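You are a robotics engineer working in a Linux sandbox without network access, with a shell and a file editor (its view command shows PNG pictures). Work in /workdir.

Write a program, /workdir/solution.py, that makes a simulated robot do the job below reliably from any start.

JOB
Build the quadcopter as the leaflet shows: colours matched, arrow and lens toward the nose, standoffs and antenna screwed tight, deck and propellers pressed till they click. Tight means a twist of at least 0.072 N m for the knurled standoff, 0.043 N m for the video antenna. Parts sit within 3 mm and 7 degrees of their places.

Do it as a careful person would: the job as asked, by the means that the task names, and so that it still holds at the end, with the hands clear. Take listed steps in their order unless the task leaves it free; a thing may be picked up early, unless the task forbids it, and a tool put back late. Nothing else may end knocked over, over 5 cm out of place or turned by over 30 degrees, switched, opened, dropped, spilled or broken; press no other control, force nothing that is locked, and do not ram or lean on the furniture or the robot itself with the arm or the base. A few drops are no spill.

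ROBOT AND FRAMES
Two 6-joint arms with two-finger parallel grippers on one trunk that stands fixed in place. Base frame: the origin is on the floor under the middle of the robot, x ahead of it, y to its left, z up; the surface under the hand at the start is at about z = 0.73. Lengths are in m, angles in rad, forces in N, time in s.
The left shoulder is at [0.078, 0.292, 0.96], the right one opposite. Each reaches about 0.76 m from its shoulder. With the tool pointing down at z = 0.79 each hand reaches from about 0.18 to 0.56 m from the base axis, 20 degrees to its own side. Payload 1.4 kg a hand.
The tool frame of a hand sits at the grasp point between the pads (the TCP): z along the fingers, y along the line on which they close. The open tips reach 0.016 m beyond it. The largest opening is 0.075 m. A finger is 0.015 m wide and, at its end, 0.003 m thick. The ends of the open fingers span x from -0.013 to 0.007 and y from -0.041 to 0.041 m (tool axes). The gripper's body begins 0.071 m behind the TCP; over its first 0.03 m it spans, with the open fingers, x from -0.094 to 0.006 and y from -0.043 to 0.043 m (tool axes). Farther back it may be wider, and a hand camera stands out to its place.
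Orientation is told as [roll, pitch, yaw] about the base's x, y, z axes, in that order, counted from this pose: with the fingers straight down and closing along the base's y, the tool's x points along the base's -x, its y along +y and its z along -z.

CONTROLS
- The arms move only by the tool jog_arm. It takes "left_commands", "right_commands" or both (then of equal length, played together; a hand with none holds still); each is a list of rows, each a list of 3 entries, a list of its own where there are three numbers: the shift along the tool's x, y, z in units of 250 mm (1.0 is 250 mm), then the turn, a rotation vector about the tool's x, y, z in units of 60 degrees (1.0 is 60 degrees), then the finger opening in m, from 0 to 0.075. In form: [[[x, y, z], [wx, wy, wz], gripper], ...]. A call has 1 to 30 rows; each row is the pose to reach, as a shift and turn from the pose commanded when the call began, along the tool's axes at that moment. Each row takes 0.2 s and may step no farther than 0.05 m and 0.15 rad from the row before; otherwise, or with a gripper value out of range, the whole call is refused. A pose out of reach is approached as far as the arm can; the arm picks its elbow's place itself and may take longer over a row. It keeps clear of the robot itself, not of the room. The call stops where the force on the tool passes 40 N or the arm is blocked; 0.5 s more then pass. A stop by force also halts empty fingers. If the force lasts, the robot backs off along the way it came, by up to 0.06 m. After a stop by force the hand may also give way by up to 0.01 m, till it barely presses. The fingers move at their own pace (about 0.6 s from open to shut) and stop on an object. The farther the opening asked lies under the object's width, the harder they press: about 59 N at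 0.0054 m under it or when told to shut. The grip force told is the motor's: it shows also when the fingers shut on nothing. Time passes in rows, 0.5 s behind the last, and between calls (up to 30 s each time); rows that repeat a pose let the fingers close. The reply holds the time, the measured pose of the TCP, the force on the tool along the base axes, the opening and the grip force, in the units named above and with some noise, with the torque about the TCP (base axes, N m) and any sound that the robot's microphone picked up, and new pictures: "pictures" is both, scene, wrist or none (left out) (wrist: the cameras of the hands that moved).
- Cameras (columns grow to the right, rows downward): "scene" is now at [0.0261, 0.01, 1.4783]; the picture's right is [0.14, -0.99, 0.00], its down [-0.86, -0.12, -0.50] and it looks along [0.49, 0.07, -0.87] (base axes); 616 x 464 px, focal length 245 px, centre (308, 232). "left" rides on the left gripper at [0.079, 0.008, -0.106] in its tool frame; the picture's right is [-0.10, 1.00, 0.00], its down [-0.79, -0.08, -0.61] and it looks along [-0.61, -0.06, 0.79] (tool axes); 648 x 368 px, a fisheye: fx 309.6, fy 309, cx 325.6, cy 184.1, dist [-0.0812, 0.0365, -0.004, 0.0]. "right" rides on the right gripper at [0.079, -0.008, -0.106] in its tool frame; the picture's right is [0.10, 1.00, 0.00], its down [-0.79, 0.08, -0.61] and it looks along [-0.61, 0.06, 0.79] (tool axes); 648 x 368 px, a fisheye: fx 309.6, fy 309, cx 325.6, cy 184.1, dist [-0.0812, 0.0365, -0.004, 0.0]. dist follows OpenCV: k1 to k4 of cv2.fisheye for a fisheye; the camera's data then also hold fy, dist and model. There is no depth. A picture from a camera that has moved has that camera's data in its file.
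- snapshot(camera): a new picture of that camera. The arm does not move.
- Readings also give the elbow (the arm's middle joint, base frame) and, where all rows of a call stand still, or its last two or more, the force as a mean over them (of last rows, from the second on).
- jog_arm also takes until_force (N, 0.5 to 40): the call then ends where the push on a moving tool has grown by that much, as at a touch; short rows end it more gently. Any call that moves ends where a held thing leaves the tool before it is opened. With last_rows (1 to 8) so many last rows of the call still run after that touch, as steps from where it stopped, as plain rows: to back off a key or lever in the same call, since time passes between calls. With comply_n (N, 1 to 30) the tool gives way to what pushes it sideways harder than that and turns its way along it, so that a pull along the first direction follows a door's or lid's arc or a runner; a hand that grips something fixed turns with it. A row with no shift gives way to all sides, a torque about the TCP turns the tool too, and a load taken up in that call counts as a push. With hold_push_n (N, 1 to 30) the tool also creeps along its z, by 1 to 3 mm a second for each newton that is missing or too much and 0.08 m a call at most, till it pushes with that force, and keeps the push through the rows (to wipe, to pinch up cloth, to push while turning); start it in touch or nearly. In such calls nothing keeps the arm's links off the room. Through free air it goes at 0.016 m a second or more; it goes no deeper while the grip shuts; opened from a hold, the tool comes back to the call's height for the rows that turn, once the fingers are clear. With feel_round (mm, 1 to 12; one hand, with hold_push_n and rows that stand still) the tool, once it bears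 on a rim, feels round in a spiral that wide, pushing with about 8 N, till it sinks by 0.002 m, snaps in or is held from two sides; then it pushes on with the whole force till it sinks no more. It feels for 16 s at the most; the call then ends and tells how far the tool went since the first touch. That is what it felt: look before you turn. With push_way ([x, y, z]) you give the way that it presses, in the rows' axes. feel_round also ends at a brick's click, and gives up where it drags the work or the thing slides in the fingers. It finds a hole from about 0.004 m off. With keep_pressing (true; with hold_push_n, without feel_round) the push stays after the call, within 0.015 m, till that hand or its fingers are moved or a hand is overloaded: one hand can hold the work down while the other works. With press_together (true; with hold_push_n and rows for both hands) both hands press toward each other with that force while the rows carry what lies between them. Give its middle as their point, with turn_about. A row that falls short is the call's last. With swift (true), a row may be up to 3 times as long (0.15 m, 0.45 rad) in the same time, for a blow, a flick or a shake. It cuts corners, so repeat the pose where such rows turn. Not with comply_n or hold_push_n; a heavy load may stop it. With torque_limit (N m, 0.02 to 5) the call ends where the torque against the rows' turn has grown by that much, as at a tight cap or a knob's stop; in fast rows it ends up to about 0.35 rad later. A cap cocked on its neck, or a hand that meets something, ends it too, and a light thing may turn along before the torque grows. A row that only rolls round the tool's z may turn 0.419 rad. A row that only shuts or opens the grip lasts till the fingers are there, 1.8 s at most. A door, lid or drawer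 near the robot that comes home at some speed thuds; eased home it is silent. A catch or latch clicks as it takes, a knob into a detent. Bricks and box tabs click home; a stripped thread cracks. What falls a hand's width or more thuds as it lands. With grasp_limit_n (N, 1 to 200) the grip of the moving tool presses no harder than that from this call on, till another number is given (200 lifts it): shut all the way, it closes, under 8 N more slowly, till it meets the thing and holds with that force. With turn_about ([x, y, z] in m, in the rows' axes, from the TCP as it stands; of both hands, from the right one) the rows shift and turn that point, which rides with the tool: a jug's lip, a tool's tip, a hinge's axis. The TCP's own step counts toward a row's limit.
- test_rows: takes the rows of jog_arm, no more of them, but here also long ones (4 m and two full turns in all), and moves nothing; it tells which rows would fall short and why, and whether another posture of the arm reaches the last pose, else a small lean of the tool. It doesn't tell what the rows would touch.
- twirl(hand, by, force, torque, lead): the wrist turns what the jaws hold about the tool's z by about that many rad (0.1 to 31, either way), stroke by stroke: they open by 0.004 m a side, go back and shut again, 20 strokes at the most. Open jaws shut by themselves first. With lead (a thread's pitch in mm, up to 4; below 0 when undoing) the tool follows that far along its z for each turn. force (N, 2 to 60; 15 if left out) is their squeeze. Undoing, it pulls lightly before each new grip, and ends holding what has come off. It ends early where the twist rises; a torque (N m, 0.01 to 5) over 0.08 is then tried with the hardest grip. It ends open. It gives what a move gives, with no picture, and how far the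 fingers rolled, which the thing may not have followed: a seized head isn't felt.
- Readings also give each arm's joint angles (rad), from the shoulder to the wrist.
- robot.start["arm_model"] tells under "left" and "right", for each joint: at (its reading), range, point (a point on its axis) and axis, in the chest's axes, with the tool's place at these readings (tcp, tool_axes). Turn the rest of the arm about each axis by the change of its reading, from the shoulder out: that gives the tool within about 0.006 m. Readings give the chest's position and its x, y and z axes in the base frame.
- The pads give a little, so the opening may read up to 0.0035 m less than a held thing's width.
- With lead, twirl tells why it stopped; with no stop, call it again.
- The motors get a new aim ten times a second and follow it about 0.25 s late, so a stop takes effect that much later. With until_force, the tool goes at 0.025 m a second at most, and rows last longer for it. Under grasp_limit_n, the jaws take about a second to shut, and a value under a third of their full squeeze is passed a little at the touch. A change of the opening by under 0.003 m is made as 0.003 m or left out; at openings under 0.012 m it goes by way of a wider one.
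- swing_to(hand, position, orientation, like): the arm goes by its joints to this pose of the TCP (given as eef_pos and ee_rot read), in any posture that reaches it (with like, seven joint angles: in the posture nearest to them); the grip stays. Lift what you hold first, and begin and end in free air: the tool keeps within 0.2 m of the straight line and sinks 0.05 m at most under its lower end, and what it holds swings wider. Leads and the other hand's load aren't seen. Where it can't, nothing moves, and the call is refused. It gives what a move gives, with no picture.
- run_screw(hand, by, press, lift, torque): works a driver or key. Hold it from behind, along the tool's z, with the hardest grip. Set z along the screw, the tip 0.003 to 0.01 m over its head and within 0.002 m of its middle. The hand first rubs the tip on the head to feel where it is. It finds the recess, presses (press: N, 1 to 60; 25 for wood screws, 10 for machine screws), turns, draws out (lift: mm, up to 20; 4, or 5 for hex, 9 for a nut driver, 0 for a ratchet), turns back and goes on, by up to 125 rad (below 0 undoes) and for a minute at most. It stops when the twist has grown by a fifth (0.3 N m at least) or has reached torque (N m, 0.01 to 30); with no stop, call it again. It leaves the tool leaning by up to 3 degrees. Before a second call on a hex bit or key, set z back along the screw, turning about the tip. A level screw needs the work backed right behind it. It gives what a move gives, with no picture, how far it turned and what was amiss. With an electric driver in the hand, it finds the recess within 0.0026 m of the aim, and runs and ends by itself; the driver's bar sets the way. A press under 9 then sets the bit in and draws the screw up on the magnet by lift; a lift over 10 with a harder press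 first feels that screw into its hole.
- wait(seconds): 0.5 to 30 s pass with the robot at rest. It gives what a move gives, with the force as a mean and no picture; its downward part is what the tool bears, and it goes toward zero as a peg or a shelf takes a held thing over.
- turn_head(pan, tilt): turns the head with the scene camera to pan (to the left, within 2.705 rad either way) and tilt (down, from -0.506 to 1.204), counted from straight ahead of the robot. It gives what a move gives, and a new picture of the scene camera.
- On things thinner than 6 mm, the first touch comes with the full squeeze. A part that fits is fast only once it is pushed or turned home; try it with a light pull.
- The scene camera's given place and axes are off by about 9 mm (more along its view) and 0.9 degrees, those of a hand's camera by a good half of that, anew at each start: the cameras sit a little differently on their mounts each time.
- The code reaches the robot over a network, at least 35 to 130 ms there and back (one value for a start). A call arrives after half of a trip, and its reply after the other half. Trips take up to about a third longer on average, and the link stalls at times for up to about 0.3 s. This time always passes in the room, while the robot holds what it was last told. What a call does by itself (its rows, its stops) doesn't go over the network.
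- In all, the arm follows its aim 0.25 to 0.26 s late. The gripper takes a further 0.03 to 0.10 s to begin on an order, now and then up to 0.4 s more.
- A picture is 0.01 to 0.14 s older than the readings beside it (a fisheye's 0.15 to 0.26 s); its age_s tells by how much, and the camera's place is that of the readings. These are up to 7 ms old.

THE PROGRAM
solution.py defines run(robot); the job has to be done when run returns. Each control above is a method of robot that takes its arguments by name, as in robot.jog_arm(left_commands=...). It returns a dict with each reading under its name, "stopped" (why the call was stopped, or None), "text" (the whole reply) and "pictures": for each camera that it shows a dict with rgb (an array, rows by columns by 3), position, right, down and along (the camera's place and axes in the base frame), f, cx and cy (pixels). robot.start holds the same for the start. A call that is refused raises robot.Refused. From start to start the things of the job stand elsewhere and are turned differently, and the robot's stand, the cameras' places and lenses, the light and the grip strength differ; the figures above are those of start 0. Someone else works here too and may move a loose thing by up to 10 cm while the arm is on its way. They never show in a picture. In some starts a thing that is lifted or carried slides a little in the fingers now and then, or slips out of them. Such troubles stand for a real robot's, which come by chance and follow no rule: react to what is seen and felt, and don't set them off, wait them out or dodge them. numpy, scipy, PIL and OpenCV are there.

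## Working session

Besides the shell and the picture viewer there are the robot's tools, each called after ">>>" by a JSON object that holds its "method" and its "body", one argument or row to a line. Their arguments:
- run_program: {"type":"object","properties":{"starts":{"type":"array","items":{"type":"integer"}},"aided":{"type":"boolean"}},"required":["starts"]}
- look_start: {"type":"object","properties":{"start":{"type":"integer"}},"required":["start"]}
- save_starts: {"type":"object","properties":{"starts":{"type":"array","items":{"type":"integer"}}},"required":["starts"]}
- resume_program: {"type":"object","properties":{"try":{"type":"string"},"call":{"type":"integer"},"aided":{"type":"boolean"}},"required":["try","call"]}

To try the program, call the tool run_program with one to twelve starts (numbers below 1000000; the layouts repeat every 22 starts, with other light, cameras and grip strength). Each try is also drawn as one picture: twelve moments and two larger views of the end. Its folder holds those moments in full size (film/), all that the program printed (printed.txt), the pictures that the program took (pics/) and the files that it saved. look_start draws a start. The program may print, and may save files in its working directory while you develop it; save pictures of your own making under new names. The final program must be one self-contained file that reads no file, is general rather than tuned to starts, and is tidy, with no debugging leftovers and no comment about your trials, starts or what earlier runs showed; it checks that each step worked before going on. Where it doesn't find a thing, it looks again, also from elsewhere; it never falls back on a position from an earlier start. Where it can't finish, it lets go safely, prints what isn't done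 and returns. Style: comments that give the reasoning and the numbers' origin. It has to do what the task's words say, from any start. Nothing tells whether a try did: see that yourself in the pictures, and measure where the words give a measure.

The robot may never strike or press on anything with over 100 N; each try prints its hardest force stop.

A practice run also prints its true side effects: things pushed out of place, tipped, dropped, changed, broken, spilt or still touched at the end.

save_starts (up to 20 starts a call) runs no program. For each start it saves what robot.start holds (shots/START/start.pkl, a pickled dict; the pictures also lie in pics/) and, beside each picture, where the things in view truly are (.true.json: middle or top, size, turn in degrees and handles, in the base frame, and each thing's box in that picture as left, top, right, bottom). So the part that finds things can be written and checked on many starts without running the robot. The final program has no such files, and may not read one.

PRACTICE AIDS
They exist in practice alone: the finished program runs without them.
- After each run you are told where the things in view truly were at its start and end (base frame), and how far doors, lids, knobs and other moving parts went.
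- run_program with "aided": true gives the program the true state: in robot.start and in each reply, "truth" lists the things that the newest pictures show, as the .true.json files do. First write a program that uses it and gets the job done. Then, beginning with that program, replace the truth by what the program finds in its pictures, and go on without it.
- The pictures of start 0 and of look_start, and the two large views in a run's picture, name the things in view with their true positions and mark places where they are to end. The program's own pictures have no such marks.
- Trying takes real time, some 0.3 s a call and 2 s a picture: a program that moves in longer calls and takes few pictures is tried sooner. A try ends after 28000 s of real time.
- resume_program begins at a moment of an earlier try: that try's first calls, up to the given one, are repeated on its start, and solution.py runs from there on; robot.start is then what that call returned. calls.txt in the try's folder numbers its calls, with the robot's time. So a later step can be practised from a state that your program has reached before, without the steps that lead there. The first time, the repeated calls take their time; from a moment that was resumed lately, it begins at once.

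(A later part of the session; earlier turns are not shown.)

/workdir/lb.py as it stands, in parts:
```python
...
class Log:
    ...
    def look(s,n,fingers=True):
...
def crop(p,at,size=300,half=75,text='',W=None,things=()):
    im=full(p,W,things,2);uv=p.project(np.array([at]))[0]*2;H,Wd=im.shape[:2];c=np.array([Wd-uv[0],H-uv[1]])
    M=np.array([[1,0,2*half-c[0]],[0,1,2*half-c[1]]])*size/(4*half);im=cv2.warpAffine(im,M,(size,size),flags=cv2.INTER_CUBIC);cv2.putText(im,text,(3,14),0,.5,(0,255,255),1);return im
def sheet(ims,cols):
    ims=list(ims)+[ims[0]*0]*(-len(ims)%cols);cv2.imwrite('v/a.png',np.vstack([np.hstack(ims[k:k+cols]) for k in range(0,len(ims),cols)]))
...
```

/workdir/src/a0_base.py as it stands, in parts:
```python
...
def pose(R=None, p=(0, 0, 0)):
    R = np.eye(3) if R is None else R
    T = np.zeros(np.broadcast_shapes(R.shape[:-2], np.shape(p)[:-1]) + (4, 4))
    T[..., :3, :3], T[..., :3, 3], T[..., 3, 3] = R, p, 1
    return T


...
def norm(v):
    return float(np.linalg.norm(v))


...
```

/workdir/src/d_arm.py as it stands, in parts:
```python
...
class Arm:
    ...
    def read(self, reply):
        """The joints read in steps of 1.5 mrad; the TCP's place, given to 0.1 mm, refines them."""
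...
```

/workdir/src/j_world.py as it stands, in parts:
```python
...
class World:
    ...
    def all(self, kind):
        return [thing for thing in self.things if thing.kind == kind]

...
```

```bash
cd /workdir; cat devtail.py ex.py mock.py mk lb.py
```

```text
import pickle, time, traceback
KEEP=('stud','local','errors','found','quality','built','white','q','gap','width')
def state(W):
    B=W.belief.bodies;ix=lambda b:None if b is None else B.index(b)
    return (W.belief.P.astype(np.float32),[{**{k:v for k,v in vars(b).items() if k in KEEP},'_p':ix(getattr(b,'parent',None)),'_h':ix(getattr(b,'held',None))} for b in B],W.table,W.site,
            [{k:v for k,v in vars(h.arm).items()} for h in W.hands])
def set_state(W,st):
    B=W.belief.bodies;W.belief.P=st[0].astype(float);W.table,W.site=st[2:4]
    for b,v in zip(B,st[1]):
        v=dict(v);p=v.pop('_p');h=v.pop('_h',None);vars(b).update(v)
        if hasattr(b,'parent'): b.parent=None if p is None else B[p]
        if hasattr(b,'held'): b.held=None if h is None else B[h]
    for h,a in zip(W.hands,st[4] if len(st)>4 else []): vars(h.arm).update(a)
    for h in W.hands: h.correct(0)
class Recorder:
    def __init__(s, robot, n=0):
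        s.robot=robot; s.start=robot.start; s.Refused=robot.Refused; s.n=n; s.clock=0
        s.f=open('calls.pkl','wb'); s.put('start',{},robot.start)
    def put(s,name,kw,r):
        if isinstance(r,dict):
            s.clock=r.get('clock',s.clock)
            r=dict(r); r['pictures']={c:{**p,'rgb':cv2.imencode('.png',p['rgb'])[1]} for c,p in r.get('pictures',{}).items()}
        pickle.dump((name,kw,r,time.time(),time.process_time(),s.n),s.f); s.f.flush()
    def __getattr__(s,name):
        def call(**kw):
            s.n+=1
            try: r=getattr(s.robot,name)(**kw)
            except s.Refused as e: s.put(name,kw,str(e)); raise
            s.put(name,kw,r); return r
        return call
def fmt(v,k=1,d=1): return '['+' '.join('%.*f'%(d,x) for x in np.ravel(v)/k)+']'
def fstep(d): return fmt(d[:3],MM)+fmt(d[3:],DEG)
class Dev(Builder):
    def __init__(s,robot,resume=None):
        s.lf=open('log.txt','w');s.sf=open('states.pkl','wb')
        super().__init__(Recorder(robot,resume[0] if resume else 0))
        if resume: set_state(s.world,resume[2]);s.note(robot.start)
        fit=s.world.fit
        def logged(body,picture,*a):
            T=inv(picture.hand.pose)@body.pose;f=fit(body,picture,*a);picture.recall()
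            if s.loud: s.say('    fit',getattr(body,'kind','fingers'),'q%.2f n%d'%(f.quality,f.count),'SHIFT'*bool(f.shifted),fstep(step_between(T,inv(picture.hand.pose)@body.pose)))
            return f
        s.world.fit=logged;s.loud=bool(resume)
    def say(s,*a): print(s.robot.n,'%.0f'%s.robot.clock,*a,file=s.lf,flush=True)
    def keep(s,label): pickle.dump((s.robot.n,label,state(s.world)),s.sf);s.sf.flush()
    def note(s,reply):
        if reply.get('stopped'): s.say('  STOP',reply['stopped'][:150])
        for line in reply['text'].split('\n') if 'text' in reply else []:
            if 'sound' in line or 'heard' in line or 'click' in line: s.say('  SOUND',line[:150])
        return super().note(reply)
    def look(s,hand):
        s.present();s.keep('look '+hand.name);s.say('  look',hand.name,'gap %.1f'%(hand.gap/MM),'F',fmt(hand.arm.force));return super().look(hand)
    def set_up(s):
        super().set_up();s.loud=True;s.say('found',', '.join('%s %.2f'%(t.kind,t.quality) for t in s.world.things if t.quality<.62))
    def pick(s,thing,weigh):
        s.keep('pick '+thing.kind)
        def w(p):
            plan=weigh(p)
            if plan.hand: s.say(' plan',thing.kind,fmt(thing.middle,MM,0),plan.hand.name,'lean %.0f cost %.1f'%(np.degrees(np.arccos(-(thing.pose@plan.grip)[2,2])),plan.cost),'to',plan.number,fmt(plan.goal[:3,3],MM,0),'pad',fmt(apply(plan.grip,PAD_MIDDLE),MM))
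            return plan
        plan=super().pick(thing,w);s.say(' picked, gap %.1f of %.1f'%(plan.hand.gap/MM,plan.width/MM));s.keep('picked '+thing.kind);return plan
    def inspect(s,hand,bearer):
        p=super().inspect(hand,bearer)
        if hand.held:
            k=hand.held.kind;c=[(b.pose@pl) for b,pl in s.seats(k)]
            if c:
                T=min(c,key=lambda T:norm(step_between(T,hand.held.pose)*[1,1,0,.05,.05,.05]));s.say('   off seat',fstep(step_between(T,hand.held.pose)))
        return p
    def landed(s,hop,aim,landed,lead): s.say('   hop',hop,'aim',fmt(aim,MM),'landed',fmt(landed-lead*UP,MM))
    def lower(s,hand,bearer,place):
        ok=super().lower(hand,bearer,place);s.say('   lowered',ok,fmt(s.offset(hand.held,bearer,place),MM),'F',fmt(hand.arm.force));return ok
    def descend(s,hand,T,*a):
        n=s.robot.n;z=super().descend(hand,T,*a);s.say('   descended',s.robot.n-n,fmt(hand.pose[:3,3]-T[:3,3],MM),'F',fmt(hand.arm.force));return z
    def approve(s,hand,thing,bearer,place):
        sight=s.sight
        def logged(t,p):
            sight(t,p)
            if t is thing: m=pose(None,t.shape.middle);s.say('   sits',fstep(step_between(bearer.pose@place@m,t.pose@m)))
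        s.sight=logged
        try: super().approve(hand,thing,bearer,place)
        finally: del s.sight
    def look_at(s,at): s.say(' look_at',fmt(at,MM,0));s.loud=False;super().look_at(at);s.loud=True;s.missing()
    def look_everywhere(s,*a): s.say(' look_everywhere');s.keep('everywhere');s.loud=False;super().look_everywhere(*a);s.loud=True;s.missing()
    def missing(s): s.say(' missing',[t.kind for t in s.world.things if not t.found]);s.keep('reviewed')
    def step(s,label,f,*a,tries=3):
        for k in range(tries):
            s.keep('step '+label);s.say('STEP',label)
            try:
                if k: s.recover()
                f(*a);return True
            except Trouble as e: s.say('TROUBLE',e)
            except Exception: s.say('CRASH',traceback.format_exc())
        print('failed',label)
        try: s.recover()
        except Exception: s.say('CRASH',traceback.format_exc())
def resume_state(run,n):
    f=open('/workdir/runs/%s/states.pkl'%run,'rb');out=None
    while True:
        try: c=pickle.load(f)
        except EOFError: return out
        if c[0]==n: out=c
def extra(r): return ' / '.join(l for l in r['text'].split('\n') if not l.startswith(('left_','right_','chest','head','clock','truth')))[:300]
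class Ex(Dev):
    def shoot(s,hand):
        s.settle();r=s.robot.snapshot(camera=hand.name);s.truth=r.get('truth') or []
        p=Picture(hand,r['pictures'][hand.name]);p.beside=s.world.other(hand).pieces();return p
    def tell(s,thing):
        T=s.truth if isinstance(s.truth,list) else s.truth.get('things',[])
        s.say('   TRUTH',len(T),[(t['name'][-8:],t['centre'],t.get('yaw'),t.get('tilt')) for t in T if 'frame' in t['name'] or thing.kind in t['name'] and norm(np.array(t['centre'])-thing.middle)<.03])
    def sub(s,hand,by,F,**o):
        y=s.heading(hand);p=hand.held.middle;r=s.twist(hand,by,F,**o)
        s.say('   twist %.2f got %.2f'%(by,wrap(s.heading(hand)-y)),'F',fmt(hand.arm.force),'M',fmt(hand.arm.torque,1,2),'moved',fmt(hand.held.middle-p,MM),'lag',fmt(hand.arm.aim-hand.q,MM,0),'gap %.1f'%(hand.gap/MM),extra(r));return r
    def regrip(s,hand,thing,bearer,place,first,limit):
        s.ease(hand);z=s.offset(thing,bearer,place)[2]
        d=s.offset(thing,bearer,place)*(1,1,0);bearer.loosen(spread(1.5,0,0,1.5))
        hand.held=None;thing.put(bearer,raised(bearer.pose@place,0.002),spread(.2,1,.3,0))
        s.set_fingers(hand,hand.width+2*SPARE+.002)
        s.inspect(hand,bearer);s.tell(thing);s.say('   z %.1f'%(z/MM),'hand off',fmt(hand.pose[:3,3]-s.on_screw(thing,0)[:3,3],MM),'frame',fmt(bearer.pose[:3,3],MM),'%.1f'%(yaw_of(bearer.pose)/DEG))
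        by=(first-s.heading(hand)+1)%(2*np.pi)-1
        s.move({hand:hand.joints_for(np.array([s.on_screw(thing,y) for y in s.heading(hand)+np.linspace(0,by,int(abs(by)/.13)+2)[1:]]))})
        s.inspect(hand,bearer);s.say('   back, hand off',fmt(hand.pose[:3,3]-s.on_screw(thing,0)[:3,3],MM),'frame',fmt(bearer.pose[:3,3],MM),'%.1f'%(yaw_of(bearer.pose)/DEG))
        if norm(hand.pose[:3,3]-s.on_screw(thing,0)[:3,3])>.0015: s.glide(hand,s.on_screw(thing,first),.004)
        hand.arm.opening=0;s.play({hand:[hand.arm.aim]},grasp_limit_n=limit)
        thing.attach(hand);hand.held=thing;c=apply(thing.local,(0,0,SCREWED[thing.kind]*MM));thing.local=shifted(thing.local,(0,-c[1],0))
        s.say('   gripped gap %.1f squeeze %.1f off'%(hand.gap/MM,hand.arm.squeeze),fmt(c-(0,0,.016),MM))
    def finish(s,hand,thing,bearer,place):
        k=thing.kind;n=sum(t.built for t in s.world.things if t.kind in SCREWED)
        if k not in SCREWED: return super().finish(hand,thing,bearer,place)
        s.thread(hand,bearer,place);s.keep('threaded');s.inspect(hand,bearer);s.tell(thing)
        first,last=s.swing_range(hand,thing);s.say('  range %.0f %.0f now %.0f'%(first/DEG,last/DEG,s.heading(hand)/DEG))
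        limit=(25,12)[(n+s.v)%2];stops=0
        for stroke in range(9):
            s.regrip(hand,thing,bearer,place,first,limit)
            for part in range(3):
                r=s.sub(hand,(last-first)/3,4,torque_limit=.1)
                if r['stopped']: break
            stops+=bool(r['stopped'])
            if stops>1 or s.robot.clock>680: break
        for limit,F,tl in ((12,4,.3),(25,8,.3),(200,14,.6))[:3 if n or s.v==0 else 2]:
            s.regrip(hand,thing,bearer,place,first,limit);s.say('  HARDER',limit,F,tl)
            for part in range(4):
                r=s.sub(hand,-.12,F,torque_limit=tl)
                if r['stopped']: break
        s.ease(hand);s.play({hand:[hand.arm.aim]},grasp_limit_n=200);thing.built=True;s.let_go(hand,bearer);bearer.loosen(spread(2,0,0,4));s.approve(hand,thing,bearer,place);s.inspect(hand,bearer);s.tell(thing)
def run(robot):
    D=Ex(robot);D.robot.turn_head(pan=2.6,tilt=-.4);D.set_up();W=D.world
    D.v=v=VAR.get(round(robot.start['left_eef_pos'][0]*1e4),0);D.say('variant',v)
    D.step('frame',D.place_frame)
    for k in {0:['antenna','standoff'],1:STEPS[:6],3:['standoff','antenna']}[v]:
        if D.robot.clock<520: D.step(k,D.install,k,tries=3)
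VAR= {3182: 0, 3745: 1, 3098: 2, 3058: 3, 3276: 4, 2691: 5, 3005: 6, 3516: 7}
# kinematic mock: perfect knowledge, no pictures; checks planning on surveyed layouts
exec(open('boot.py').read())
class Fake:
    class Refused(Exception): pass
    def __init__(s):
        s.start=pickle.load(open('shots/0/start.pkl','rb'));s.arms={n:Arm(n,s.start) for n in('left','right')};s.t=0;s.calls=0;s.pics=0
        for a in s.arms.values(): a.gap=.075
    def reply(s):
        r={'stopped':None,'text':'','pictures':{},'clock':s.t}
        for n,a in s.arms.items():
            r.update({n+'_joint angles':np.insert(a.q,2,0),n+'_eef_pos':a.forward(a.q)[:3,3],n+'_finger_gap':a.gap,n+'_finger_force':0,n+'_ft_force':[0,0,0],n+'_wrist_torque':[0,0,0]})
        return r
    def wait(s,seconds): s.t+=seconds;s.calls+=1;return s.reply()
    def jog_arm(s,**kw):
        s.calls+=1
        for n,a in s.arms.items():
            rows=kw.get(n+'_commands')
            if not rows: continue
            T0=a.forward(a.aim);last=T0
            for p,w,g in rows:
                T=T0@pose(rot_of(np.array(w)*60*DEG),np.array(p)*.25);d=step_between(last,T);assert norm(d[:3])<.05 and norm(d[3:])<.15;last=T
                a.aim=a.inverse(T);tr=a.trail(a.q);a.q=np.clip(a.q,a.aim-tr,a.aim+tr)
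                assert (a.q>JOINT_LOW).all() and (a.q<JOINT_HIGH).all(),a.q
                s.check(n,a)
            a.gap=g if g>0 else s.width-.001;s.t+=.2*len(rows)+.5
        return s.reply()
    def check(s,n,a):
        h=s.B.hands[n=='right'];T=h.pose_at(a.q);key=(h.held,tuple(np.round(t.pose[:2,3],3).tobytes() for t in s.B.world.known(h.held)))
        if getattr(s,'key',None)!=key: s.key=key;s.ground=s.B.world.ground(h.held)
        P=apply(T,SKIN[:,:3]+np.outer(SKIN[:,3],(0,max(a.gap,h.arm.opening,.005)/2+.001,0)));c=s.ground.cells(P);d=(s.ground.top[c]*1e-4+TABLE-P[:,2])
        if d.max()>.004: s.hits.append((round(d.max()*1000),P[d.argmax()].round(2).tolist()))
class Mock(Builder):
    def look(s,hand): s.robot.pics+=1;s.present()
    def sight(s,*a): return True
    def find(s,*a): pass
    def approve(s,hand,thing,bearer,place): thing.put(bearer,bearer.pose@place,STILL);thing.built=True
    def check_hold(s,*a): pass
    def pick(s,thing,weigh):
        def w(p):
            plan=weigh(p);s.robot.width=plan.width
            if plan.hand: s.log.append('%s%.0f/%.0f%s'%(plan.hand.name[0],np.degrees(np.arccos(-(thing.pose@plan.grip)[2,2])),plan.cost,'' if plan.number is not None else '>'))
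            return plan
        return super().pick(thing,w)
if __name__=='__main__':
  World.observe=lambda *a:None
  for st in map(int,sys.argv[1:]):
    R=Fake();B=R.B=Mock(R);set_state(B.world,pickle.load(open(f'v/w{st}.pkl','rb')));B.present();W=B.world;t0=time.time();out=[]
    for k,T,lean in truth(st):
        t=next((t for t in W.all(k) if not t.found),None)
        if t and len(W.all(k))==1: t.put(None,T,STILL);t.found=True
    for step in ['frame']+STEPS:
        B.log=[];R.hits=[]
        try:
            if step=='frame': B.place_frame();B.log.append('site %s %.0f'%(W.site[:2,3],yaw_of(W.site)/DEG))
            elif any(t.found and not t.built for t in W.all(step)): B.install(step)
        except Trouble as e:
            B.log.append('TROUBLE '+str(e))
            for h in B.hands:
                if h.held: B.let_go(h)
        out.append(step.split()[-1][:5]+':'+' '.join(B.log)+(' HIT%s'%(max(R.hits),) if R.hits else ''))
    print(st,'cpu',round(time.time()-t0),'robot',round(R.t),R.calls,R.pics,' | '.join(out),flush=True)
#!/bin/bash
cd /workdir; cat src/*.py devtail.py ${1:-ex.py} > solution.py; python3 -m py_compile solution.py
# helpers for looking at logged runs
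exec(open('boot.py').read())
exec(open('devtail.py').read().split('class Recorder')[0])
class Log:
    def __init__(s,run):
        s.run=run=glob.glob('runs/%s*'%run.replace('_','_start'))[0][5:];s.C={(c[5] if len(c)>5 else i):c for i,c in enumerate(calls(run,False))};s.S=[]
        f=open(f'runs/{run}/states.pkl','rb')
        while True:
            try: s.S.append(pickle.load(f))
            except (EOFError,pickle.UnpicklingError): break
        s.W=World([Arm(n,s.C[min(s.C)][2]) for n in('left','right')])
    def at(s,n):
        c=[x for x in s.S if x[0]<=n][-1];set_state(s.W,c[2]);return s.W
    def look(s,n,fingers=True):
        "state at look n and its picture"
        c=[x for x in s.S if x[0]<=n and x[1].startswith('look')][-1];W=s.W;set_state(W,c[2]);h=W.hands[c[1]=='look right']
        k=min(i for i in s.C if i>c[0] and s.C[i][0]=='snapshot')
        for i in range(c[0]+1,k):
            for x in W.hands: x.arm.read(s.C[i][2]);x.stand(x.arm.q,x.arm.gap)
        d=dict(s.C[k][2]['pictures'][h.name]);d['rgb']=cv2.imdecode(d['rgb'],1);p=Picture(h,d);p.beside=W.other(h).pieces();p.develop()
        if fingers: W.observe_fingers(p)
        return W,h,p
    def looks(s): return [x[0] for x in s.S if x[1].startswith('look')]
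def full(p,W=None,things=(),sc=2,text=''):
    im=cv2.resize((255*(p.rgb[:,:,::-1]/255.)**.7).astype(np.uint8),None,fx=sc,fy=sc,interpolation=cv2.INTER_CUBIC)
    for t in things:
        e=Outline(p,t.pieces(),p.hand.pieces()+[x for o in W.known(t) for x in o.pieces()])
        for q in (e.uv+.5)*sc-.5: cv2.circle(im,(int(round(q[0]*16)),int(round(q[1]*16))),14,(0,255,0),-1,cv2.LINE_AA,4)
    im=np.ascontiguousarray(im[::-1,::-1]);cv2.putText(im,text,(3,14),0,.5,(0,255,255),1);return im
def ortho(p,T,half,z=0,size=400,grid=5,axes=(0,1),centre=(0,0)):
    u,v=np.meshgrid(np.linspace(-half,half,size)+centre[0],np.linspace(half,-half,size)+centre[1]);P=np.full((size,size,3),z,float);P[...,axes[0]]=u;P[...,axes[1]]=v
    im=sample(p.rgb,p.project(apply(T,P*MM)),cv2.INTER_CUBIC)[...,::-1];im=(255*(im/max(1.,np.percentile(im,99))).clip(0,1)**.8).astype(np.uint8)
    for a in np.arange(-200,200,grid):
        for b in np.arange(-200,200,grid):
            x,y=(a-centre[0]+half)/(2*half)*(size-1),(half-b+centre[1])/(2*half)*(size-1)
            if 0<=x<size and 0<=y<size: cv2.circle(im,(int(round(x)),int(round(y))),1 if a or b else 3,(0,0,255) if a%10==0 and b%10==0 else (255,255,0),-1)
    return im
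def fmt(v,k=1,d=1): return '['+' '.join('%.*f'%(d,x) for x in np.ravel(v)/k)+']'
def fstep(d): return fmt(d[:3],MM)+fmt(d[3:],DEG)
def crop(p,at,size=300,half=75,text='',W=None,things=()):
    im=full(p,W,things,2);uv=p.project(np.array([at]))[0]*2;H,Wd=im.shape[:2];c=np.array([Wd-uv[0],H-uv[1]])
    M=np.array([[1,0,2*half-c[0]],[0,1,2*half-c[1]]])*size/(4*half);im=cv2.warpAffine(im,M,(size,size),flags=cv2.INTER_CUBIC);cv2.putText(im,text,(3,14),0,.5,(0,255,255),1);return im
def sheet(ims,cols):
    ims=list(ims)+[ims[0]*0]*(-len(ims)%cols);cv2.imwrite('v/a.png',np.vstack([np.hstack(ims[k:k+cols]) for k in range(0,len(ims),cols)]))
def nearest(W,kind,at): return min(W.all(kind),key=lambda t:norm(t.middle-at))
```

```bash
cd /workdir; cat sc; grep -n "HARDER" runs/014_start*/log.txt; for r in 58 57; do awk '/HARDER 12/{p=1} /STEP/{p=0} p' runs/014_start$r/log.txt | grep -v "fit fingers\|look " | cut -c1-230 | tail -48; done
```

```text
#!/bin/bash
grep -E "TRUTH|twist|HARDER|STEP|TROUBLE|STOP|SOUND|CRASH|hop|lowered|gripped" runs/${1/_/_start}/log.txt | awk -v a=$2 -v b=$3 '$1>=a && $1<=b' | cut -d' ' -f1,3- | sed -E 's/  */ /g; s/(left|right) joints allow[^]]*\]//; s/ lag \[[^]]*\]//; s/TRUTH 16 //; s/er frame/fr/; s/ off \[.*//' | tr -d "',()" | cut -c1-${4:-150}
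runs/014_start57/log.txt:335:333 559   HARDER 12 4 0.3
runs/014_start57/log.txt:350:345 570   HARDER 25 8 0.3
runs/014_start58/log.txt:245:277 495   HARDER 12 4 0.3
runs/014_start58/log.txt:260:289 507   HARDER 25 8 0.3
runs/014_start58/log.txt:392:403 707   HARDER 12 4 0.3
runs/014_start58/log.txt:407:414 718   HARDER 25 8 0.3
runs/014_start58/log.txt:423:426 729   HARDER 200 14 0.6
278 496    twist -0.12 got -0.11 F [-3.1 -0.2 3.3] M [0.04 -0.02 0.08] moved [-0.2 2.6 -0.8] lag [1 29 10 -6 19 -3] gap 10.8 left joints allow a turn about the tool's z of: [3.665, -0.349]
279 497    twist -0.12 got -0.12 F [-3.4 0.4 3.0] M [0.04 -0.01 0.06] moved [0.5 -0.2 -0.5] lag [-0 24 20 -13 19 -4] gap 10.8 left joints allow a turn about the tool's z of: [3.665, -0.524]
280 498    twist -0.12 got -0.12 F [-0.9 0.3 2.3] M [-0.01 0.01 0.05] moved [-0.4 -1.1 0.0] lag [3 32 8 -6 21 -7] gap 10.8 left joints allow a turn about the tool's z of: [3.491, -0.698]
281 498    twist -0.12 got -0.12 F [-2.4 0.8 3.5] M [-0.01 -0.04 0.05] moved [-0.0 0.1 -0.4] lag [6 32 4 -4 22 -3] gap 10.8 left joints allow a turn about the tool's z of: [3.316, -0.698]
284 501     fit frame q0.79 n865 SHIFT [-2.9 0.1 -0.1][-0.2 0.0 6.1]
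284 501    TRUTH 16 [('er frame', [0.413, 0.121, 0.745], 160.0, 0)]
284 501    z 0.6 hand off [2.2 1.2 -1.6] frame [421.9 118.5 730.3] 159.8
287 504     fit frame q0.75 n881  [-0.3 -0.1 -0.2][0.0 0.0 0.0]
287 504    back, hand off [1.2 1.0 -0.3] frame [421.9 118.6 730.3] 159.8
289 507    gripped gap 10.5 squeeze 27.1 off [-0.0 -0.4 -0.0]
289 507   HARDER 25 8 0.3
290 508    twist -0.12 got -0.12 F [-2.6 1.6 8.6] M [-0.05 -0.06 0.01] moved [0.0 1.1 -1.3] lag [-0 50 19 -3 30 -6] gap 10.8 left joints allow a turn about the tool's z of: [3.665, -0.349]
291 508    twist -0.12 got -0.11 F [-1.4 0.2 7.9] M [0.01 -0.06 0.08] moved [0.7 1.2 -0.2] lag [3 57 10 1 37 -11] gap 10.8 left joints allow a turn about the tool's z of: [3.665, -0.524]
292 509    twist -0.12 got -0.11 F [-1.8 0.9 8.3] M [0.00 -0.09 0.10] moved [-0.0 -0.6 -0.3] lag [5 50 21 -13 41 -9] gap 10.8 left joints allow a turn about the tool's z of: [3.491, -0.698]
293 510    twist -0.12 got -0.11 F [-2.3 1.1 7.8] M [-0.01 -0.02 0.10] moved [0.0 -0.8 -0.2] lag [4 52 17 -13 40 -10] gap 10.5 left joints allow a turn about the tool's z of: [3.491, -0.698]
299 516     fit frame q0.77 n858  [0.9 0.1 0.1][-0.0 0.0 0.5]
299 516    TRUTH 16 [('er frame', [0.413, 0.122, 0.745], 159.0, 0)]
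403 707   HARDER 12 4 0.3
404 708    twist -0.12 got -0.11 F [-2.9 1.7 5.8] M [-0.06 -0.01 0.06] moved [-0.6 0.5 -0.6] lag [-5 31 4 2 15 -8] gap 14.9 left joints allow a turn about the tool's z of: [3.84, -0.349]
405 709    twist -0.12 got -0.11 F [-3.4 0.4 5.0] M [-0.02 -0.08 0.02] moved [0.4 0.3 0.0] lag [1 27 12 -6 19 -7] gap 14.9 left joints allow a turn about the tool's z of: [3.665, -0.524]
406 710    twist -0.12 got -0.11 F [-0.9 -0.5 4.6] M [-0.01 -0.10 0.04] moved [0.6 -1.2 0.0] lag [1 27 12 -7 18 -10] gap 14.9 left joints allow a turn about the tool's z of: [3.491, -0.698]
407 710    twist -0.12 got -0.11 F [-1.1 0.2 4.5] M [-0.02 -0.01 0.06] moved [1.0 0.1 0.2] lag [6 34 1 1 20 -10] gap 14.9 left joints allow a turn about the tool's z of: [3.491, -0.698]
410 713     fit frame q0.72 n460 SHIFT [-9.0 13.0 -0.1][-0.0 -0.0 12.2]
410 713    TRUTH 16 [('er frame', [0.38, 0.158, 0.745], 121.0, 0), (' antenna', [0.443, 0.196, 0.786], 70.0, 0)]
410 713    z 2.1 hand off [0.4 0.3 -0.9] frame [385.7 156.8 730.3] 121.2
413 716     fit frame q0.72 n718  [0.0 -0.4 -0.3][0.0 0.2 0.0]
413 716    back, hand off [0.5 1.3 -0.2] frame [385.8 156.9 730.3] 121.2
414 718    gripped gap 14.6 squeeze 23.4 off [1.9 -0.1 0.6]
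414 718   HARDER 25 8 0.3
415 719    twist -0.12 got -0.11 F [-2.5 -0.6 7.8] M [-0.07 -0.06 0.06] moved [-0.0 1.6 -1.3] lag [-4 39 31 -15 32 -9] gap 14.6 left joints allow a turn about the tool's z of: [3.84, -0.349]
416 720    twist -0.12 got -0.12 F [-2.7 0.3 9.2] M [-0.10 -0.14 0.06] moved [0.7 -0.5 0.3] lag [-1 43 30 -17 38 -2] gap 14.6 left joints allow a turn about the tool's z of: [3.665, -0.524]
417 720    twist -0.12 got -0.12 F [-0.1 -0.2 8.2] M [-0.04 -0.04 0.02] moved [1.1 -1.0 0.0] lag [3 44 27 -18 38 -5] gap 14.6 left joints allow a turn about the tool's z of: [3.491, -0.698]
418 721    twist -0.12 got -0.11 F [-2.9 0.5 8.5] M [-0.03 -0.07 0.04] moved [0.6 -0.0 -0.3] lag [6 45 24 -23 38 -9] gap 14.6 left joints allow a turn about the tool's z of: [3.491, -0.698]
421 723     fit frame q0.45 n510 SHIFT [-10.6 9.5 -0.5][-0.2 -0.1 9.8]
421 723     fit frame q0.47 n513  [0.0 0.0 0.0][0.0 0.0 0.0]
421 723    TRUTH 16 [('er frame', [0.376, 0.174, 0.745], 108.0, 0), (' antenna', [0.447, 0.196, 0.786], 44.0, 0)]
421 723    z 1.7 hand off [1.4 0.2 0.2] frame [382.2 170.4 730.3] 111.4
424 726     fit frame q0.69 n943 SHIFT [-3.4 -0.1 -0.1][-0.0 0.1 3.2]
424 726    back, hand off [-0.8 1.9 0.2] frame [382.3 173.8 730.3] 108.2
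426 729    gripped gap 14.3 squeeze 51.6 off [-0.3 -0.5 -0.2]
426 729   HARDER 200 14 0.6
427 730    twist -0.12 got -0.10 F [-0.5 1.1 14.3] M [-0.01 -0.06 0.17] moved [0.4 1.0 -1.2] lag [-1 78 33 -6 58 -21] gap 14.3 left joints allow a turn about the tool's z of: [3.84, -0.349]
428 731    twist -0.12 got -0.10 F [-0.8 -0.3 15.0] M [-0.01 -0.04 0.10] moved [1.3 -0.2 -0.1] lag [-0 79 34 -12 64 -22] gap 14.3 left joints allow a turn about the tool's z of: [3.665, -0.524]
429 732    twist -0.12 got -0.10 F [-0.8 0.3 14.7] M [0.02 -0.06 0.11] moved [0.5 -0.2 0.0] lag [5 75 41 -27 65 -19] gap 14.3 left joints allow a turn about the tool's z of: [3.491, -0.524]
430 732    twist -0.12 got -0.10 F [-2.0 1.1 13.8] M [0.04 -0.10 0.13] moved [0.2 -0.3 -0.2] lag [5 77 36 -31 64 -19] gap 14.3 left joints allow a turn about the tool's z of: [3.491, -0.698]
436 738     fit frame q0.29 n570  [0.0 0.0 0.0][0.0 0.0 0.0]
436 738     fit frame q0.28 n575  [0.0 0.0 0.0][0.0 0.0 0.0]
436 738 TROUBLE the frame isn't where it was
333 559   HARDER 12 4 0.3
334 560    twist -0.12 got -0.12 F [-0.6 0.6 3.4] M [-0.02 0.01 0.05] moved [0.0 0.6 -1.3] lag [-0 32 1 9 12 -9] gap 10.8 left joints allow a turn about the tool's z of: [3.665, -0.349] / stops so far: 1, the hardest at 40 N
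335 560    twist -0.12 got -0.11 F [-2.6 0.0 3.9] M [-0.02 -0.02 0.05] moved [0.0 0.7 -0.5] lag [2 32 2 5 19 -7] gap 11.0 left joints allow a turn about the tool's z of: [3.665, -0.524] / stops so far: 1, the hardest at 40 N
336 561    twist -0.12 got -0.12 F [-3.8 0.3 5.1] M [0.02 -0.03 0.02] moved [-0.0 -0.7 -0.4] lag [3 30 6 -1 20 -6] gap 11.0 left joints allow a turn about the tool's z of: [3.491, -0.698] / stops so far: 1, the hardest at 40 N
337 562    twist -0.12 got -0.12 F [-1.8 -0.8 5.1] M [0.01 0.06 0.04] moved [-0.0 -0.8 -0.3] lag [4 27 11 -8 22 -7] gap 11.0 left joints allow a turn about the tool's z of: [3.316, -0.698] / stops so far: 1, the hardest at 40 N
340 564     fit frame q0.71 n591  [1.1 -0.1 -0.0][0.2 0.2 0.2]
340 564    TRUTH 16 [('er frame', [0.434, 0.17, 0.746], -10.0, 0), ('standoff', [0.463, 0.194, 0.772], -62.0, 0)]
340 564    z 0.7 hand off [0.6 0.6 -1.6] frame [430.1 172.0 730.9] -10.9
343 567     fit frame q0.68 n690  [-0.3 -0.7 -0.6][0.0 0.3 -0.2]
343 567    back, hand off [1.9 1.1 0.1] frame [430.4 172.3 730.9] -10.7
345 570    gripped gap 10.6 squeeze 23.7 off [-0.6 -0.8 0.1]
345 570   HARDER 25 8 0.3
346 571    twist -0.12 got -0.11 F [-4.9 0.3 7.9] M [0.00 -0.04 0.08] moved [-0.3 1.3 -1.8] lag [0 51 11 8 30 -11] gap 10.6 left joints allow a turn about the tool's z of: [3.665, -0.349] / stops so far: 1, the hardest at 40 N
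347 572    twist -0.12 got -0.11 F [-0.2 -0.8 7.9] M [0.01 0.06 0.10] moved [0.8 0.8 -0.2] lag [2 50 17 -2 37 -12] gap 10.6 left joints allow a turn about the tool's z of: [3.665, -0.524] / stops so far: 1, the hardest at 40 N
348 573    twist -0.12 got -0.11 F [-1.8 -0.2 6.9] M [-0.02 0.05 0.06] moved [0.1 -0.2 -0.7] lag [5 52 11 1 40 -12] gap 10.8 left joints allow a turn about the tool's z of: [3.491, -0.698] / stops so far: 1, the hardest at 40 N
349 573    twist -0.12 got -0.12 F [-2.2 -0.3 8.3] M [0.01 0.04 0.04] moved [0.2 -0.8 -0.5] lag [4 49 16 -7 41 -5] gap 10.8 left joints allow a turn about the tool's z of: [3.316, -0.698] / stops so far: 1, the hardest at 40 N
355 579     fit frame q0.75 n525  [0.1 0.4 -0.1][-0.1 0.1 0.2]
355 579    TRUTH 16 [('er frame', [0.434, 0.17, 0.746], -11.0, 0), ('standoff', [0.463, 0.194, 0.772], -69.0, 0)]
```

```bash
cd /workdir; cat boot.py rd.py ed.py lg py; ./lg 014_58 60 200 170 | grep -v "fit fingers" | head -90
```

```text
exec(open('dev.py').read())
S9=[44,45,46,47,48,49,57,58,59,60,61,62]
def load(s,run='009',n=16):
    C=calls(f'{run}_start{s}');W=World([Arm(n,C[0][2]) for n in('left','right')]);pics=[]
    for name,kw,r,*_ in C[1:]:
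        if name=='snapshot':
            h=W.hands[kw['camera']=='right'];p=Picture(h,r['pictures'][h.name]);p.beside=W.hands[kw['camera']!='right'].pieces();pics.append(p)
            if len(pics)==n: break
        else:
            for h in W.hands: h.arm.read(r);h.stand(h.arm.q,h.arm.gap)
    return W,pics
KEEP=('stud','local','errors','found','quality','built','white','q','gap')
def state(W):
    B=W.belief.bodies
    return W.belief.P.copy(),[{**{k:v for k,v in vars(b).items() if k in KEEP},'_p':B.index(b.parent) if getattr(b,'parent',None) is not None else None} for b in B],W.table,W.site
def set_state(W,st):
    B=W.belief.bodies;W.belief.P=st[0].astype(float);W.table,W.site=st[2:4]
    for b,v in zip(B,st[1]):
        v=dict(v);p=v.pop('_p');vars(b).update(v)
        if hasattr(b,'parent'): b.parent=None if p is None else B[p]
    for h in W.hands: h.correct(0)
def reload(s,pics=True):
    if pics: W,pics=load(s)
    else:
        r=pickle.load(open('shots/0/start.pkl','rb'));W=World([Arm(n,r) for n in('left','right')]);pics=[]
    set_state(W,pickle.load(open(f'v/w{s}.pkl','rb')))
    for p in pics: p.recall();p.develop()
    return W,pics
def rays_at(lens,uv):
    flat=(uv-lens.centre)/lens.f;a=np.linspace(0,1.5,200);off=np.interp(np.linalg.norm(flat,axis=-1),lens.bent(a),a)[...,None]
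    return np.concatenate([unit(flat)*np.sin(off),np.cos(off)],axis=-1)
def pixels(p,pieces,others):
    m=p.covered(pieces);v,u=np.nonzero(cv2.dilate(m,np.ones((5,5),np.uint8)));r=rays_at(p.lens,np.c_[u,v].astype(float))@p.camera[:3,:3].T
    d,pa,n=cast(pieces,p.eye,r);d2=cast(others,p.eye,r)[0];pa=np.where(d<d2,pa,0)
    lab=np.zeros(m.shape,np.uint8);lab[v,u]=pa;k=np.ones((3,3),np.uint8)
    ok=(cv2.erode(lab,k)==cv2.dilate(lab,k))[v,u]&(pa>0)&p.lens.shows(np.c_[u,v])
    return np.c_[pa,n[:,2],p.level[v,u],p.hue[v,u]][ok]
def compare(W,s,least=.66):
    T=truth(s);out=[]
    for t in W.things:
        c=[x for x in T if x[0]==t.kind]
        if not t.found: out.append(t.kind+' MISSING');continue
        txt='%s %.2f'%(t.kind[:3]+t.kind.split()[-1][:1],t.quality)
        if c:
            x=min(c,key=lambda x:norm(apply(x[1],t.shape.middle)-t.middle));d=norm(apply(x[1],t.shape.middle)-t.middle)/MM;n=SYMMETRY.get(t.kind,1)
            a=wrap((yaw_of(t.pose)-yaw_of(x[1]))*n)/n/DEG
            if d>18 or abs(a)>6: txt+=' OFF %.0f/%.0f'%(d,a)
        if t.quality<least or 'OFF' in txt: out.append(txt)
    return ', '.join(out)
def show(W,t,p,size=220,**kw):
    p.recall();e=Outline(p,t.pieces(),p.hand.pieces()+[x for o in W.known(t) for x in o.pieces()]);return overlay(p,e.uv if len(e) else p.project(t.middle[None]),size=size,**kw)
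import pickle,cv2
def calls(run,pics=True):
    out=[];f=open(f'runs/{run}/calls.pkl','rb')
    while True:
        try: c=pickle.load(f)
        except (EOFError,pickle.UnpicklingError): return out
        if pics and isinstance(c[2],dict):
            for p in c[2]['pictures'].values(): p['rgb']=cv2.imdecode(p['rgb'],1)
        out.append(c)
def sub(f,a,b):
    f=f if '.' in f else [x for x in __import__('glob').glob('/workdir/src/%s_*.py'%f)][0]
    s=open(f).read();assert s.count(a)==1,(f,s.count(a),a);open(f,'w').write(s.replace(a,b))
def between(f,a,z,b):
    "replace from a up to (not including) z"
    f=f if '.' in f else [x for x in __import__('glob').glob('/workdir/src/%s_*.py'%f)][0]
    s=open(f).read();assert s.count(a)==1,(f,s.count(a),a);i=s.index(a);j=s.index(z,i+1) if z else len(s);open(f,'w').write(s[:i]+b+s[j:])
#!/bin/bash
# lg run from to
awk -v a=$2 -v b=$3 '$1>=a && $1<=b' runs/${1/_/_start}/log.txt | grep -v "fit fingers" | cut -d' ' -f1,3- | sed 's/  */ /g' | cut -c1-${4:-170}
#!/bin/bash
export MALLOC_TRIM_THRESHOLD_=2000000000 MALLOC_MMAP_THRESHOLD_=1000000000 MALLOC_TOP_PAD_=100000000 OMP_NUM_THREADS=1 OPENBLAS_NUM_THREADS=1
exec python3 "$@"
60 look left gap 62.9 F [2.1 -1.3 -1.5]
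62 fit frame q0.77 n1078 [-0.2 0.1 -0.5][-0.1 0.1 0.0]
67 descended 3 [2.2 -1.9 3.4] F [-2.7 1.4 5.0]
69 look left gap 69.1 F [0.1 0.4 -1.1]
72 fit frame q0.79 n841 [-0.2 -0.1 -0.4][-0.1 -0.0 -0.0]
72 STEP standoff
72 plan standoff [372 -69 736] right lean 0 cost 19.4 to None [391 -16 736] pad [3.3 -3.3 16.7]
76 look right gap 17.8 F [0.0 -0.2 0.6]
78 fit standoff q0.58 n68 [0.4 0.7 -0.1][-0.0 -0.0 -0.3]
81 descended 1 [-0.5 0.8 0.3] F [-2.1 -0.5 1.5]
83 picked, gap 10.8 of 12.0
85 look right gap 10.8 F [-1.1 -1.0 -0.2]
86 fit standoff q0.69 n75 [1.9 -0.2 0.1][0.0 -0.3 0.3]
88 descended 1 [-0.0 0.5 1.4] F [-0.6 0.1 2.6]
90 look right gap 16.7 F [0.8 0.6 -0.1]
92 fit standoff q0.72 n68 SHIFT [1.1 -5.4 -0.0][0.0 0.0 0.2]
92 plan standoff [373 -5 736] right lean 37 cost 11.8 to None [288 -13 730] pad [3.3 -3.3 16.7]
94 look right gap 19.7 F [-1.0 -2.7 0.8]
95 fit standoff q0.38 n55 [0.0 0.0 0.0][0.0 0.0 0.0]
95 fit standoff q0.38 n55 [0.0 0.0 0.0][0.0 0.0 0.0]
95 TROUBLE the standoff isn't where it was
95 STEP standoff
96 plan standoff [552 -85 736] right lean 15 cost 20.2 to None [371 -56 736] pad [2.3 -2.3 16.7]
97 look right gap 19.7 F [-0.1 -0.3 0.4]
99 fit standoff q0.67 n63 [0.9 -0.8 0.9][-0.2 0.1 0.5]
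102 descended 1 [-1.9 -0.8 -3.1] F [-0.6 -1.6 0.5]
104 picked, gap 10.8 of 12.0
106 look right gap 10.8 F [-1.4 -0.8 0.3]
108 fit standoff q0.62 n68 [0.0 -0.1 0.7][0.0 -1.1 -0.6]
113 descended 3 [-0.6 1.0 3.2] F [-0.8 -0.6 5.7]
115 look right gap 17.0 F [0.0 0.8 -1.5]
117 fit standoff q0.73 n64 [0.9 -0.5 -0.2][0.0 -0.1 -0.0]
117 plan standoff [356 -42 736] right lean 38 cost 11.9 to None [288 -13 730] pad [3.3 -3.3 16.7]
119 look right gap 20.0 F [-0.7 -1.6 1.3]
121 fit standoff q0.35 n53 [0.0 0.0 0.0][0.0 0.0 0.0]
121 fit standoff q0.53 n35 SHIFT [-11.4 -36.3 -8.8][-0.3 0.0 0.4]
121 plan standoff [372 -6 736] right lean 38 cost 11.9 to None [288 -13 730] pad [3.3 -3.3 16.7]
122 look right gap 20.0 F [-1.0 -2.2 0.6]
123 fit standoff q0.09 n55 [0.0 0.0 0.0][0.0 0.0 0.0]
123 fit standoff q0.43 n57 [0.0 0.0 0.0][0.0 0.0 0.0]
123 TROUBLE the standoff isn't where it was
123 STEP standoff
124 plan standoff [458 -309 736] right lean 45 cost 13.9 to None [378 -3 730] pad [3.3 -3.3 27.0]
126 look right gap 20.0 F [1.3 0.1 -1.1]
128 fit standoff q0.58 n65 [-0.9 -2.2 -1.0][0.1 -0.1 -0.2]
131 descended 1 [-0.8 1.0 0.0] F [0.0 0.3 1.1]
133 picked, gap 10.5 of 12.0
135 look right gap 10.5 F [-0.5 -0.1 0.9]
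137 fit standoff q0.81 n60 SHIFT [4.7 1.2 -0.6][-2.0 8.5 -1.8]
141 descended 3 [0.3 0.2 5.0] F [-2.3 -2.2 5.4]
143 look right gap 17.5 F [0.6 -0.6 -1.1]
145 fit standoff q0.55 n55 SHIFT [-4.0 -1.3 -3.6][-0.4 0.2 0.6]
145 plan standoff [374 -1 748] left lean 0 cost 2.7 to 19 [436 84 753] pad [-1.3 0.7 30.3]
148 look left gap 19.2 F [-2.8 2.1 -0.3]
150 fit standoff q0.64 n55 [1.8 0.2 0.1][0.0 0.0 -0.8]
154 descended 2 [1.5 -1.5 -1.4] F [-1.7 2.2 -0.5]
156 picked, gap 10.5 of 12.0
158 look left gap 10.5 F [1.7 -0.9 -0.4]
159 fit standoff q0.63 n75 [0.5 0.9 -0.3][-1.5 -1.1 0.1]
159 fit frame q0.79 n984 [-1.4 0.6 -0.3][-0.0 -0.1 -0.2]
159 off seat [-1.4 0.0 31.7][1.8 -0.0 -0.3]
162 hop 0 aim [0.0 0.0] landed [-2.5 0.7 0.1]
165 hop 1 aim [0.0 0.0] landed [1.1 -0.6 0.2]
166 look left gap 10.5 F [-0.3 0.3 -1.5]
167 fit standoff q0.63 n72 [0.2 -0.0 -0.8][0.2 -0.4 -0.8]
167 fit frame q0.79 n1059 [-0.1 -0.3 -0.0][0.0 -0.0 -0.0]
167 off seat [-3.3 1.3 11.9][0.4 0.4 0.9]
169 hop 2 aim [-0.2 0.0] landed [1.7 -1.2 0.7]
172 hop 3 aim [-0.2 0.0] landed [0.3 -0.8 0.5]
175 hop 4 aim [-0.2 0.2] landed [-1.5 -0.3 -3.3]
176 lowered True [-1.4 -0.1 4.8] F [1.0 0.1 5.2]
176 look left gap 10.5 F [1.0 0.1 5.2]
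177 fit standoff q0.66 n72 SHIFT [0.7 0.1 -3.5][0.1 -2.5 -0.6]
177 fit frame q0.79 n1095 [-0.3 0.5 -0.0][-0.1 -0.0 -0.0]
177 off seat [-1.9 -0.9 8.2][1.2 -2.0 0.7]
177 TRUTH 16 [('er frame', [0.403, 0.113, 0.745], -180.0, 0)]
177 range -285 -465 now 37
179 look left gap 21.6 F [-1.0 0.3 -0.4]
180 fit frame q0.79 n1089 [0.2 0.0 0.0][-0.0 0.0 -0.0]
180 TRUTH 16 [('er frame', [0.403, 0.113, 0.745], -180.0, 0)]
180 z 8.6 hand off [1.0 1.4 0.6] frame [413.5 108.6 730.1] -179.8
181 look left gap 21.6 F [1.6 -1.0 -1.0]
183 fit frame q0.76 n823 [-1.1 -0.1 -0.5][-0.1 0.1 -0.1]
183 back, hand off [0.7 1.4 -0.2] frame [413.7 109.0 730.1] -179.8
185 gripped gap 11.1 squeeze 10.6 off [-0.6 -1.0 -0.9]
186 twist -1.05 got -1.04 F [-1.5 1.3 4.3] M [0.08 -0.01 0.01] moved [2.0 -0.2 -0.7] lag [6 36 -2 4 19 -4] gap 11.1 left joints allow a turn about the tool's z of: [2.793
187 twist -1.05 got -1.04 F [2.1 -1.3 3.8] M [0.03 -0.02 0.02] moved [-0.1 -2.2 -0.1] lag [4 7 15 -10 5 -7] gap 11.1 left joints allow a turn about the tool's z of: [1.74
188 twist -1.05 got -1.05 F [-0.3 0.1 3.5] M [0.03 -0.02 0.00] moved [-1.8 -0.9 -0.4] lag [5 7 16 -18 1 -2] gap 11.1 left joints allow a turn about the tool's z of: [0.69
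190 look left gap 21.1 F [0.0 0.1 -0.0]
191 fit frame q0.70 n757 [-0.3 -0.4 -0.1][0.0 0.1 0.6]
```

```bash
cd /workdir; ./lg 014_57 125 235 170 | grep -v "fit fingers" | head -90
```

```text
126 look left gap 32.4 F [0.5 -0.3 -1.1]
128 fit frame q0.80 n236 [-1.2 -1.0 0.3][0.1 -0.2 -0.2]
128 fit blue arm q0.79 n266 [0.4 -0.3 -0.3][-0.5 0.2 -0.0]
128 sits [-0.1 0.3 0.8][-0.4 0.4 0.1]
128 fit blue arm q0.79 n265 [-0.4 -0.0 -0.3][-0.2 -0.0 -0.1]
128 STEP clamp plate
128 plan clamp plate [367 -76 745] left lean 3 cost 3.8 to 2 [431 171 750] pad [0.0 0.0 7.4]
130 look left gap 65.3 F [0.0 0.9 0.0]
131 fit clamp plate q0.82 n302 [-1.0 -0.7 -0.2][0.1 -0.7 0.1]
133 descended 1 [-0.9 0.4 -0.1] F [-2.9 2.4 1.5]
135 picked, gap 56.7 of 58.0
136 look left gap 56.7 F [0.6 -0.1 0.9]
138 fit clamp plate q0.74 n369 [1.2 -0.1 0.1][-0.2 -0.5 0.1]
138 fit frame q0.76 n633 [0.6 0.9 0.2][-0.1 0.1 -0.1]
138 off seat [0.1 -1.1 34.8][0.0 -1.1 -0.2]
140 hop 0 aim [0.0 0.0] landed [0.9 -0.1 -3.6]
141 lowered True [0.5 -0.7 0.9] F [-1.7 0.1 2.6]
143 look left gap 62.6 F [0.6 -0.2 -1.5]
145 fit frame q0.75 n629 [-0.2 -0.7 -0.5][0.1 0.0 -0.0]
145 fit clamp plate q0.85 n281 [0.3 0.4 -0.7][-0.9 -0.4 0.2]
145 sits [0.2 -0.3 1.3][0.9 -0.7 -0.3]
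145 fit clamp plate q0.86 n275 [-0.6 -0.1 -0.5][-0.4 -0.3 0.4]
145 STEP standoff
145 plan standoff [459 -33 736] right lean 0 cost 19.8 to None [305 -91 736] pad [3.3 -3.3 14.1]
147 look right gap 19.3 F [-3.6 -2.1 0.2]
150 fit standoff q0.09 n64 [0.0 0.0 0.0][0.0 0.0 0.0]
150 fit standoff q0.13 n46 [0.0 0.0 0.0][0.0 0.0 0.0]
150 TROUBLE the standoff isn't where it was
150 STEP standoff
151 plan standoff [420 -221 736] right lean 0 cost 19.7 to None [305 -91 736] pad [3.3 -3.3 14.1]
152 look right gap 19.3 F [-2.3 0.0 0.5]
154 fit standoff q0.68 n70 [-0.2 -0.5 -0.7][0.0 -0.2 0.1]
156 descended 1 [-2.8 0.4 -1.0] F [-2.1 -0.1 0.1]
158 picked, gap 10.6 of 12.0
159 look right gap 10.6 F [0.7 0.7 -0.6]
161 fit standoff q0.64 n70 [-0.5 -0.1 -0.4][0.1 -0.8 0.3]
164 descended 2 [0.1 0.4 2.8] F [-1.0 -0.6 6.7]
165 STOP stopped in row 1 (right hand): the force on the tool passed its limit at 40 N (the readings are from after the stop); the commanded pose is now the me
166 look right gap 16.7 F [0.5 0.1 -1.7]
168 fit standoff q0.71 n71 [0.2 0.6 -0.7][-0.0 -0.2 -0.6]
168 plan standoff [311 -107 736] right lean 37 cost 11.6 to None [310 192 730] pad [3.3 -3.3 19.3]
170 look right gap 19.6 F [-0.5 0.2 0.9]
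171 fit standoff q0.73 n55 [-0.2 0.8 -0.7][-0.1 0.0 -0.0]
173 descended 1 [-0.9 -0.3 -0.9] F [0.6 0.1 0.8]
175 picked, gap 10.8 of 12.0
177 look right gap 10.6 F [-0.2 -0.6 0.6]
179 fit standoff q0.33 n43 [0.0 0.0 0.0][0.0 0.0 0.0]
179 fit standoff q0.32 n60 [0.0 0.0 0.0][0.0 0.0 0.0]
179 fit standoff q0.33 n52 [0.0 0.0 0.0][0.0 0.0 0.0]
179 fit standoff q0.33 n73 [0.0 0.0 0.0][0.0 0.0 0.0]
179 fit standoff q0.29 n54 [0.0 0.0 0.0][0.0 0.0 0.0]
179 fit standoff q0.24 n74 [0.0 0.0 0.0][0.0 0.0 0.0]
179 fit standoff q0.21 n51 [0.0 0.0 0.0][0.0 0.0 0.0]
179 fit standoff q0.30 n73 [0.0 0.0 0.0][0.0 0.0 0.0]
179 TROUBLE the standoff isn't in the fingers as it was
179 STEP standoff
181 look right gap 10.6 F [0.0 -0.2 1.6]
183 fit standoff q0.53 n58 [0.7 -0.2 -1.3][-0.4 -0.2 0.6]
183 fit standoff q0.53 n63 [0.8 -0.3 -1.5][-0.4 -0.3 0.6]
186 descended 1 [-0.1 0.5 2.5] F [0.4 -0.9 4.4]
188 look right gap 16.7 F [0.7 0.0 -1.7]
190 fit standoff q0.65 n79 [-1.2 -0.6 -0.5][0.1 -0.1 0.2]
190 plan standoff [311 -107 748] left lean 0 cost 2.7 to 15 [458 191 753] pad [0.4 1.4 30.3]
193 look left gap 19.3 F [-2.0 2.7 0.3]
195 fit standoff q0.75 n60 [1.7 0.2 -0.2][-0.0 0.2 0.7]
198 descended 1 [1.0 -0.9 -1.5] F [-1.6 0.8 0.2]
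200 picked, gap 10.4 of 12.0
201 look left gap 10.4 F [-1.7 -0.2 0.9]
203 fit standoff q0.68 n65 [0.3 0.4 -0.0][-1.0 -1.4 0.3]
203 fit frame q0.79 n590 [-0.0 0.7 -0.3][-0.1 0.3 0.0]
203 off seat [3.5 3.5 29.4][2.0 -1.0 0.2]
206 hop 0 aim [0.0 0.0] landed [-0.7 0.6 -0.4]
209 hop 1 aim [0.2 -0.2] landed [2.6 0.5 -0.5]
210 look left gap 10.4 F [-1.1 -0.5 -0.9]
211 fit standoff q0.70 n67 SHIFT [0.3 0.1 -0.8][-0.1 1.6 0.3]
211 fit frame q0.77 n686 [0.1 -0.1 -0.4][0.1 0.1 0.0]
211 off seat [1.3 0.5 13.2][-0.9 1.3 -0.2]
214 hop 2 aim [0.2 -0.2] landed [-0.3 -0.4 -0.3]
217 hop 3 aim [0.5 0.0] landed [0.9 -0.7 -0.0]
220 hop 4 aim [0.2 0.2] landed [1.2 -0.4 -0.0]
221 look left gap 10.4 F [0.0 0.2 -2.0]
222 fit standoff q0.66 n65 [0.2 -0.0 -0.5][0.2 -1.1 0.1]
222 fit frame q0.80 n779 [1.0 -0.6 -0.1][0.1 0.1 0.1]
222 off seat [-3.7 1.4 12.7][1.0 -0.3 0.0]
225 hop 5 aim [0.0 0.5] landed [-1.3 0.3 -3.4]
226 lowered True [-1.3 0.1 4.6] F [0.5 -0.4 3.4]
226 look left gap 10.4 F [0.5 -0.4 3.4]
227 fit standoff q0.68 n65 [0.2 0.0 -0.6][-0.1 -0.6 0.6]
227 fit frame q0.79 n755 SHIFT [-0.8 0.8 0.1][0.1 0.0 -0.2]
227 off seat [-1.4 -1.2 5.3][0.6 -0.4 -0.8]
```

```bash
cd /workdir; cat > t5.py <<'E'
exec(open('lb.py').read())
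ims=[]
for run,ns in (('014_58',[94,119,122,135,143,158,176]),('014_57',[147,177,181,201,221])):
    L=Log(run)
    for n in ns:
        W,h,p=L.look(n);t=min([t for t in W.all('standoff') if t.found],key=lambda t:norm(t.middle-h.pose[:3,3]))
        ims.append(crop(p,t.middle,330,62,run+' %d'%n,W,[t]))
sheet(ims,4)
E
./py t5.py
```

```text
(no output)
```

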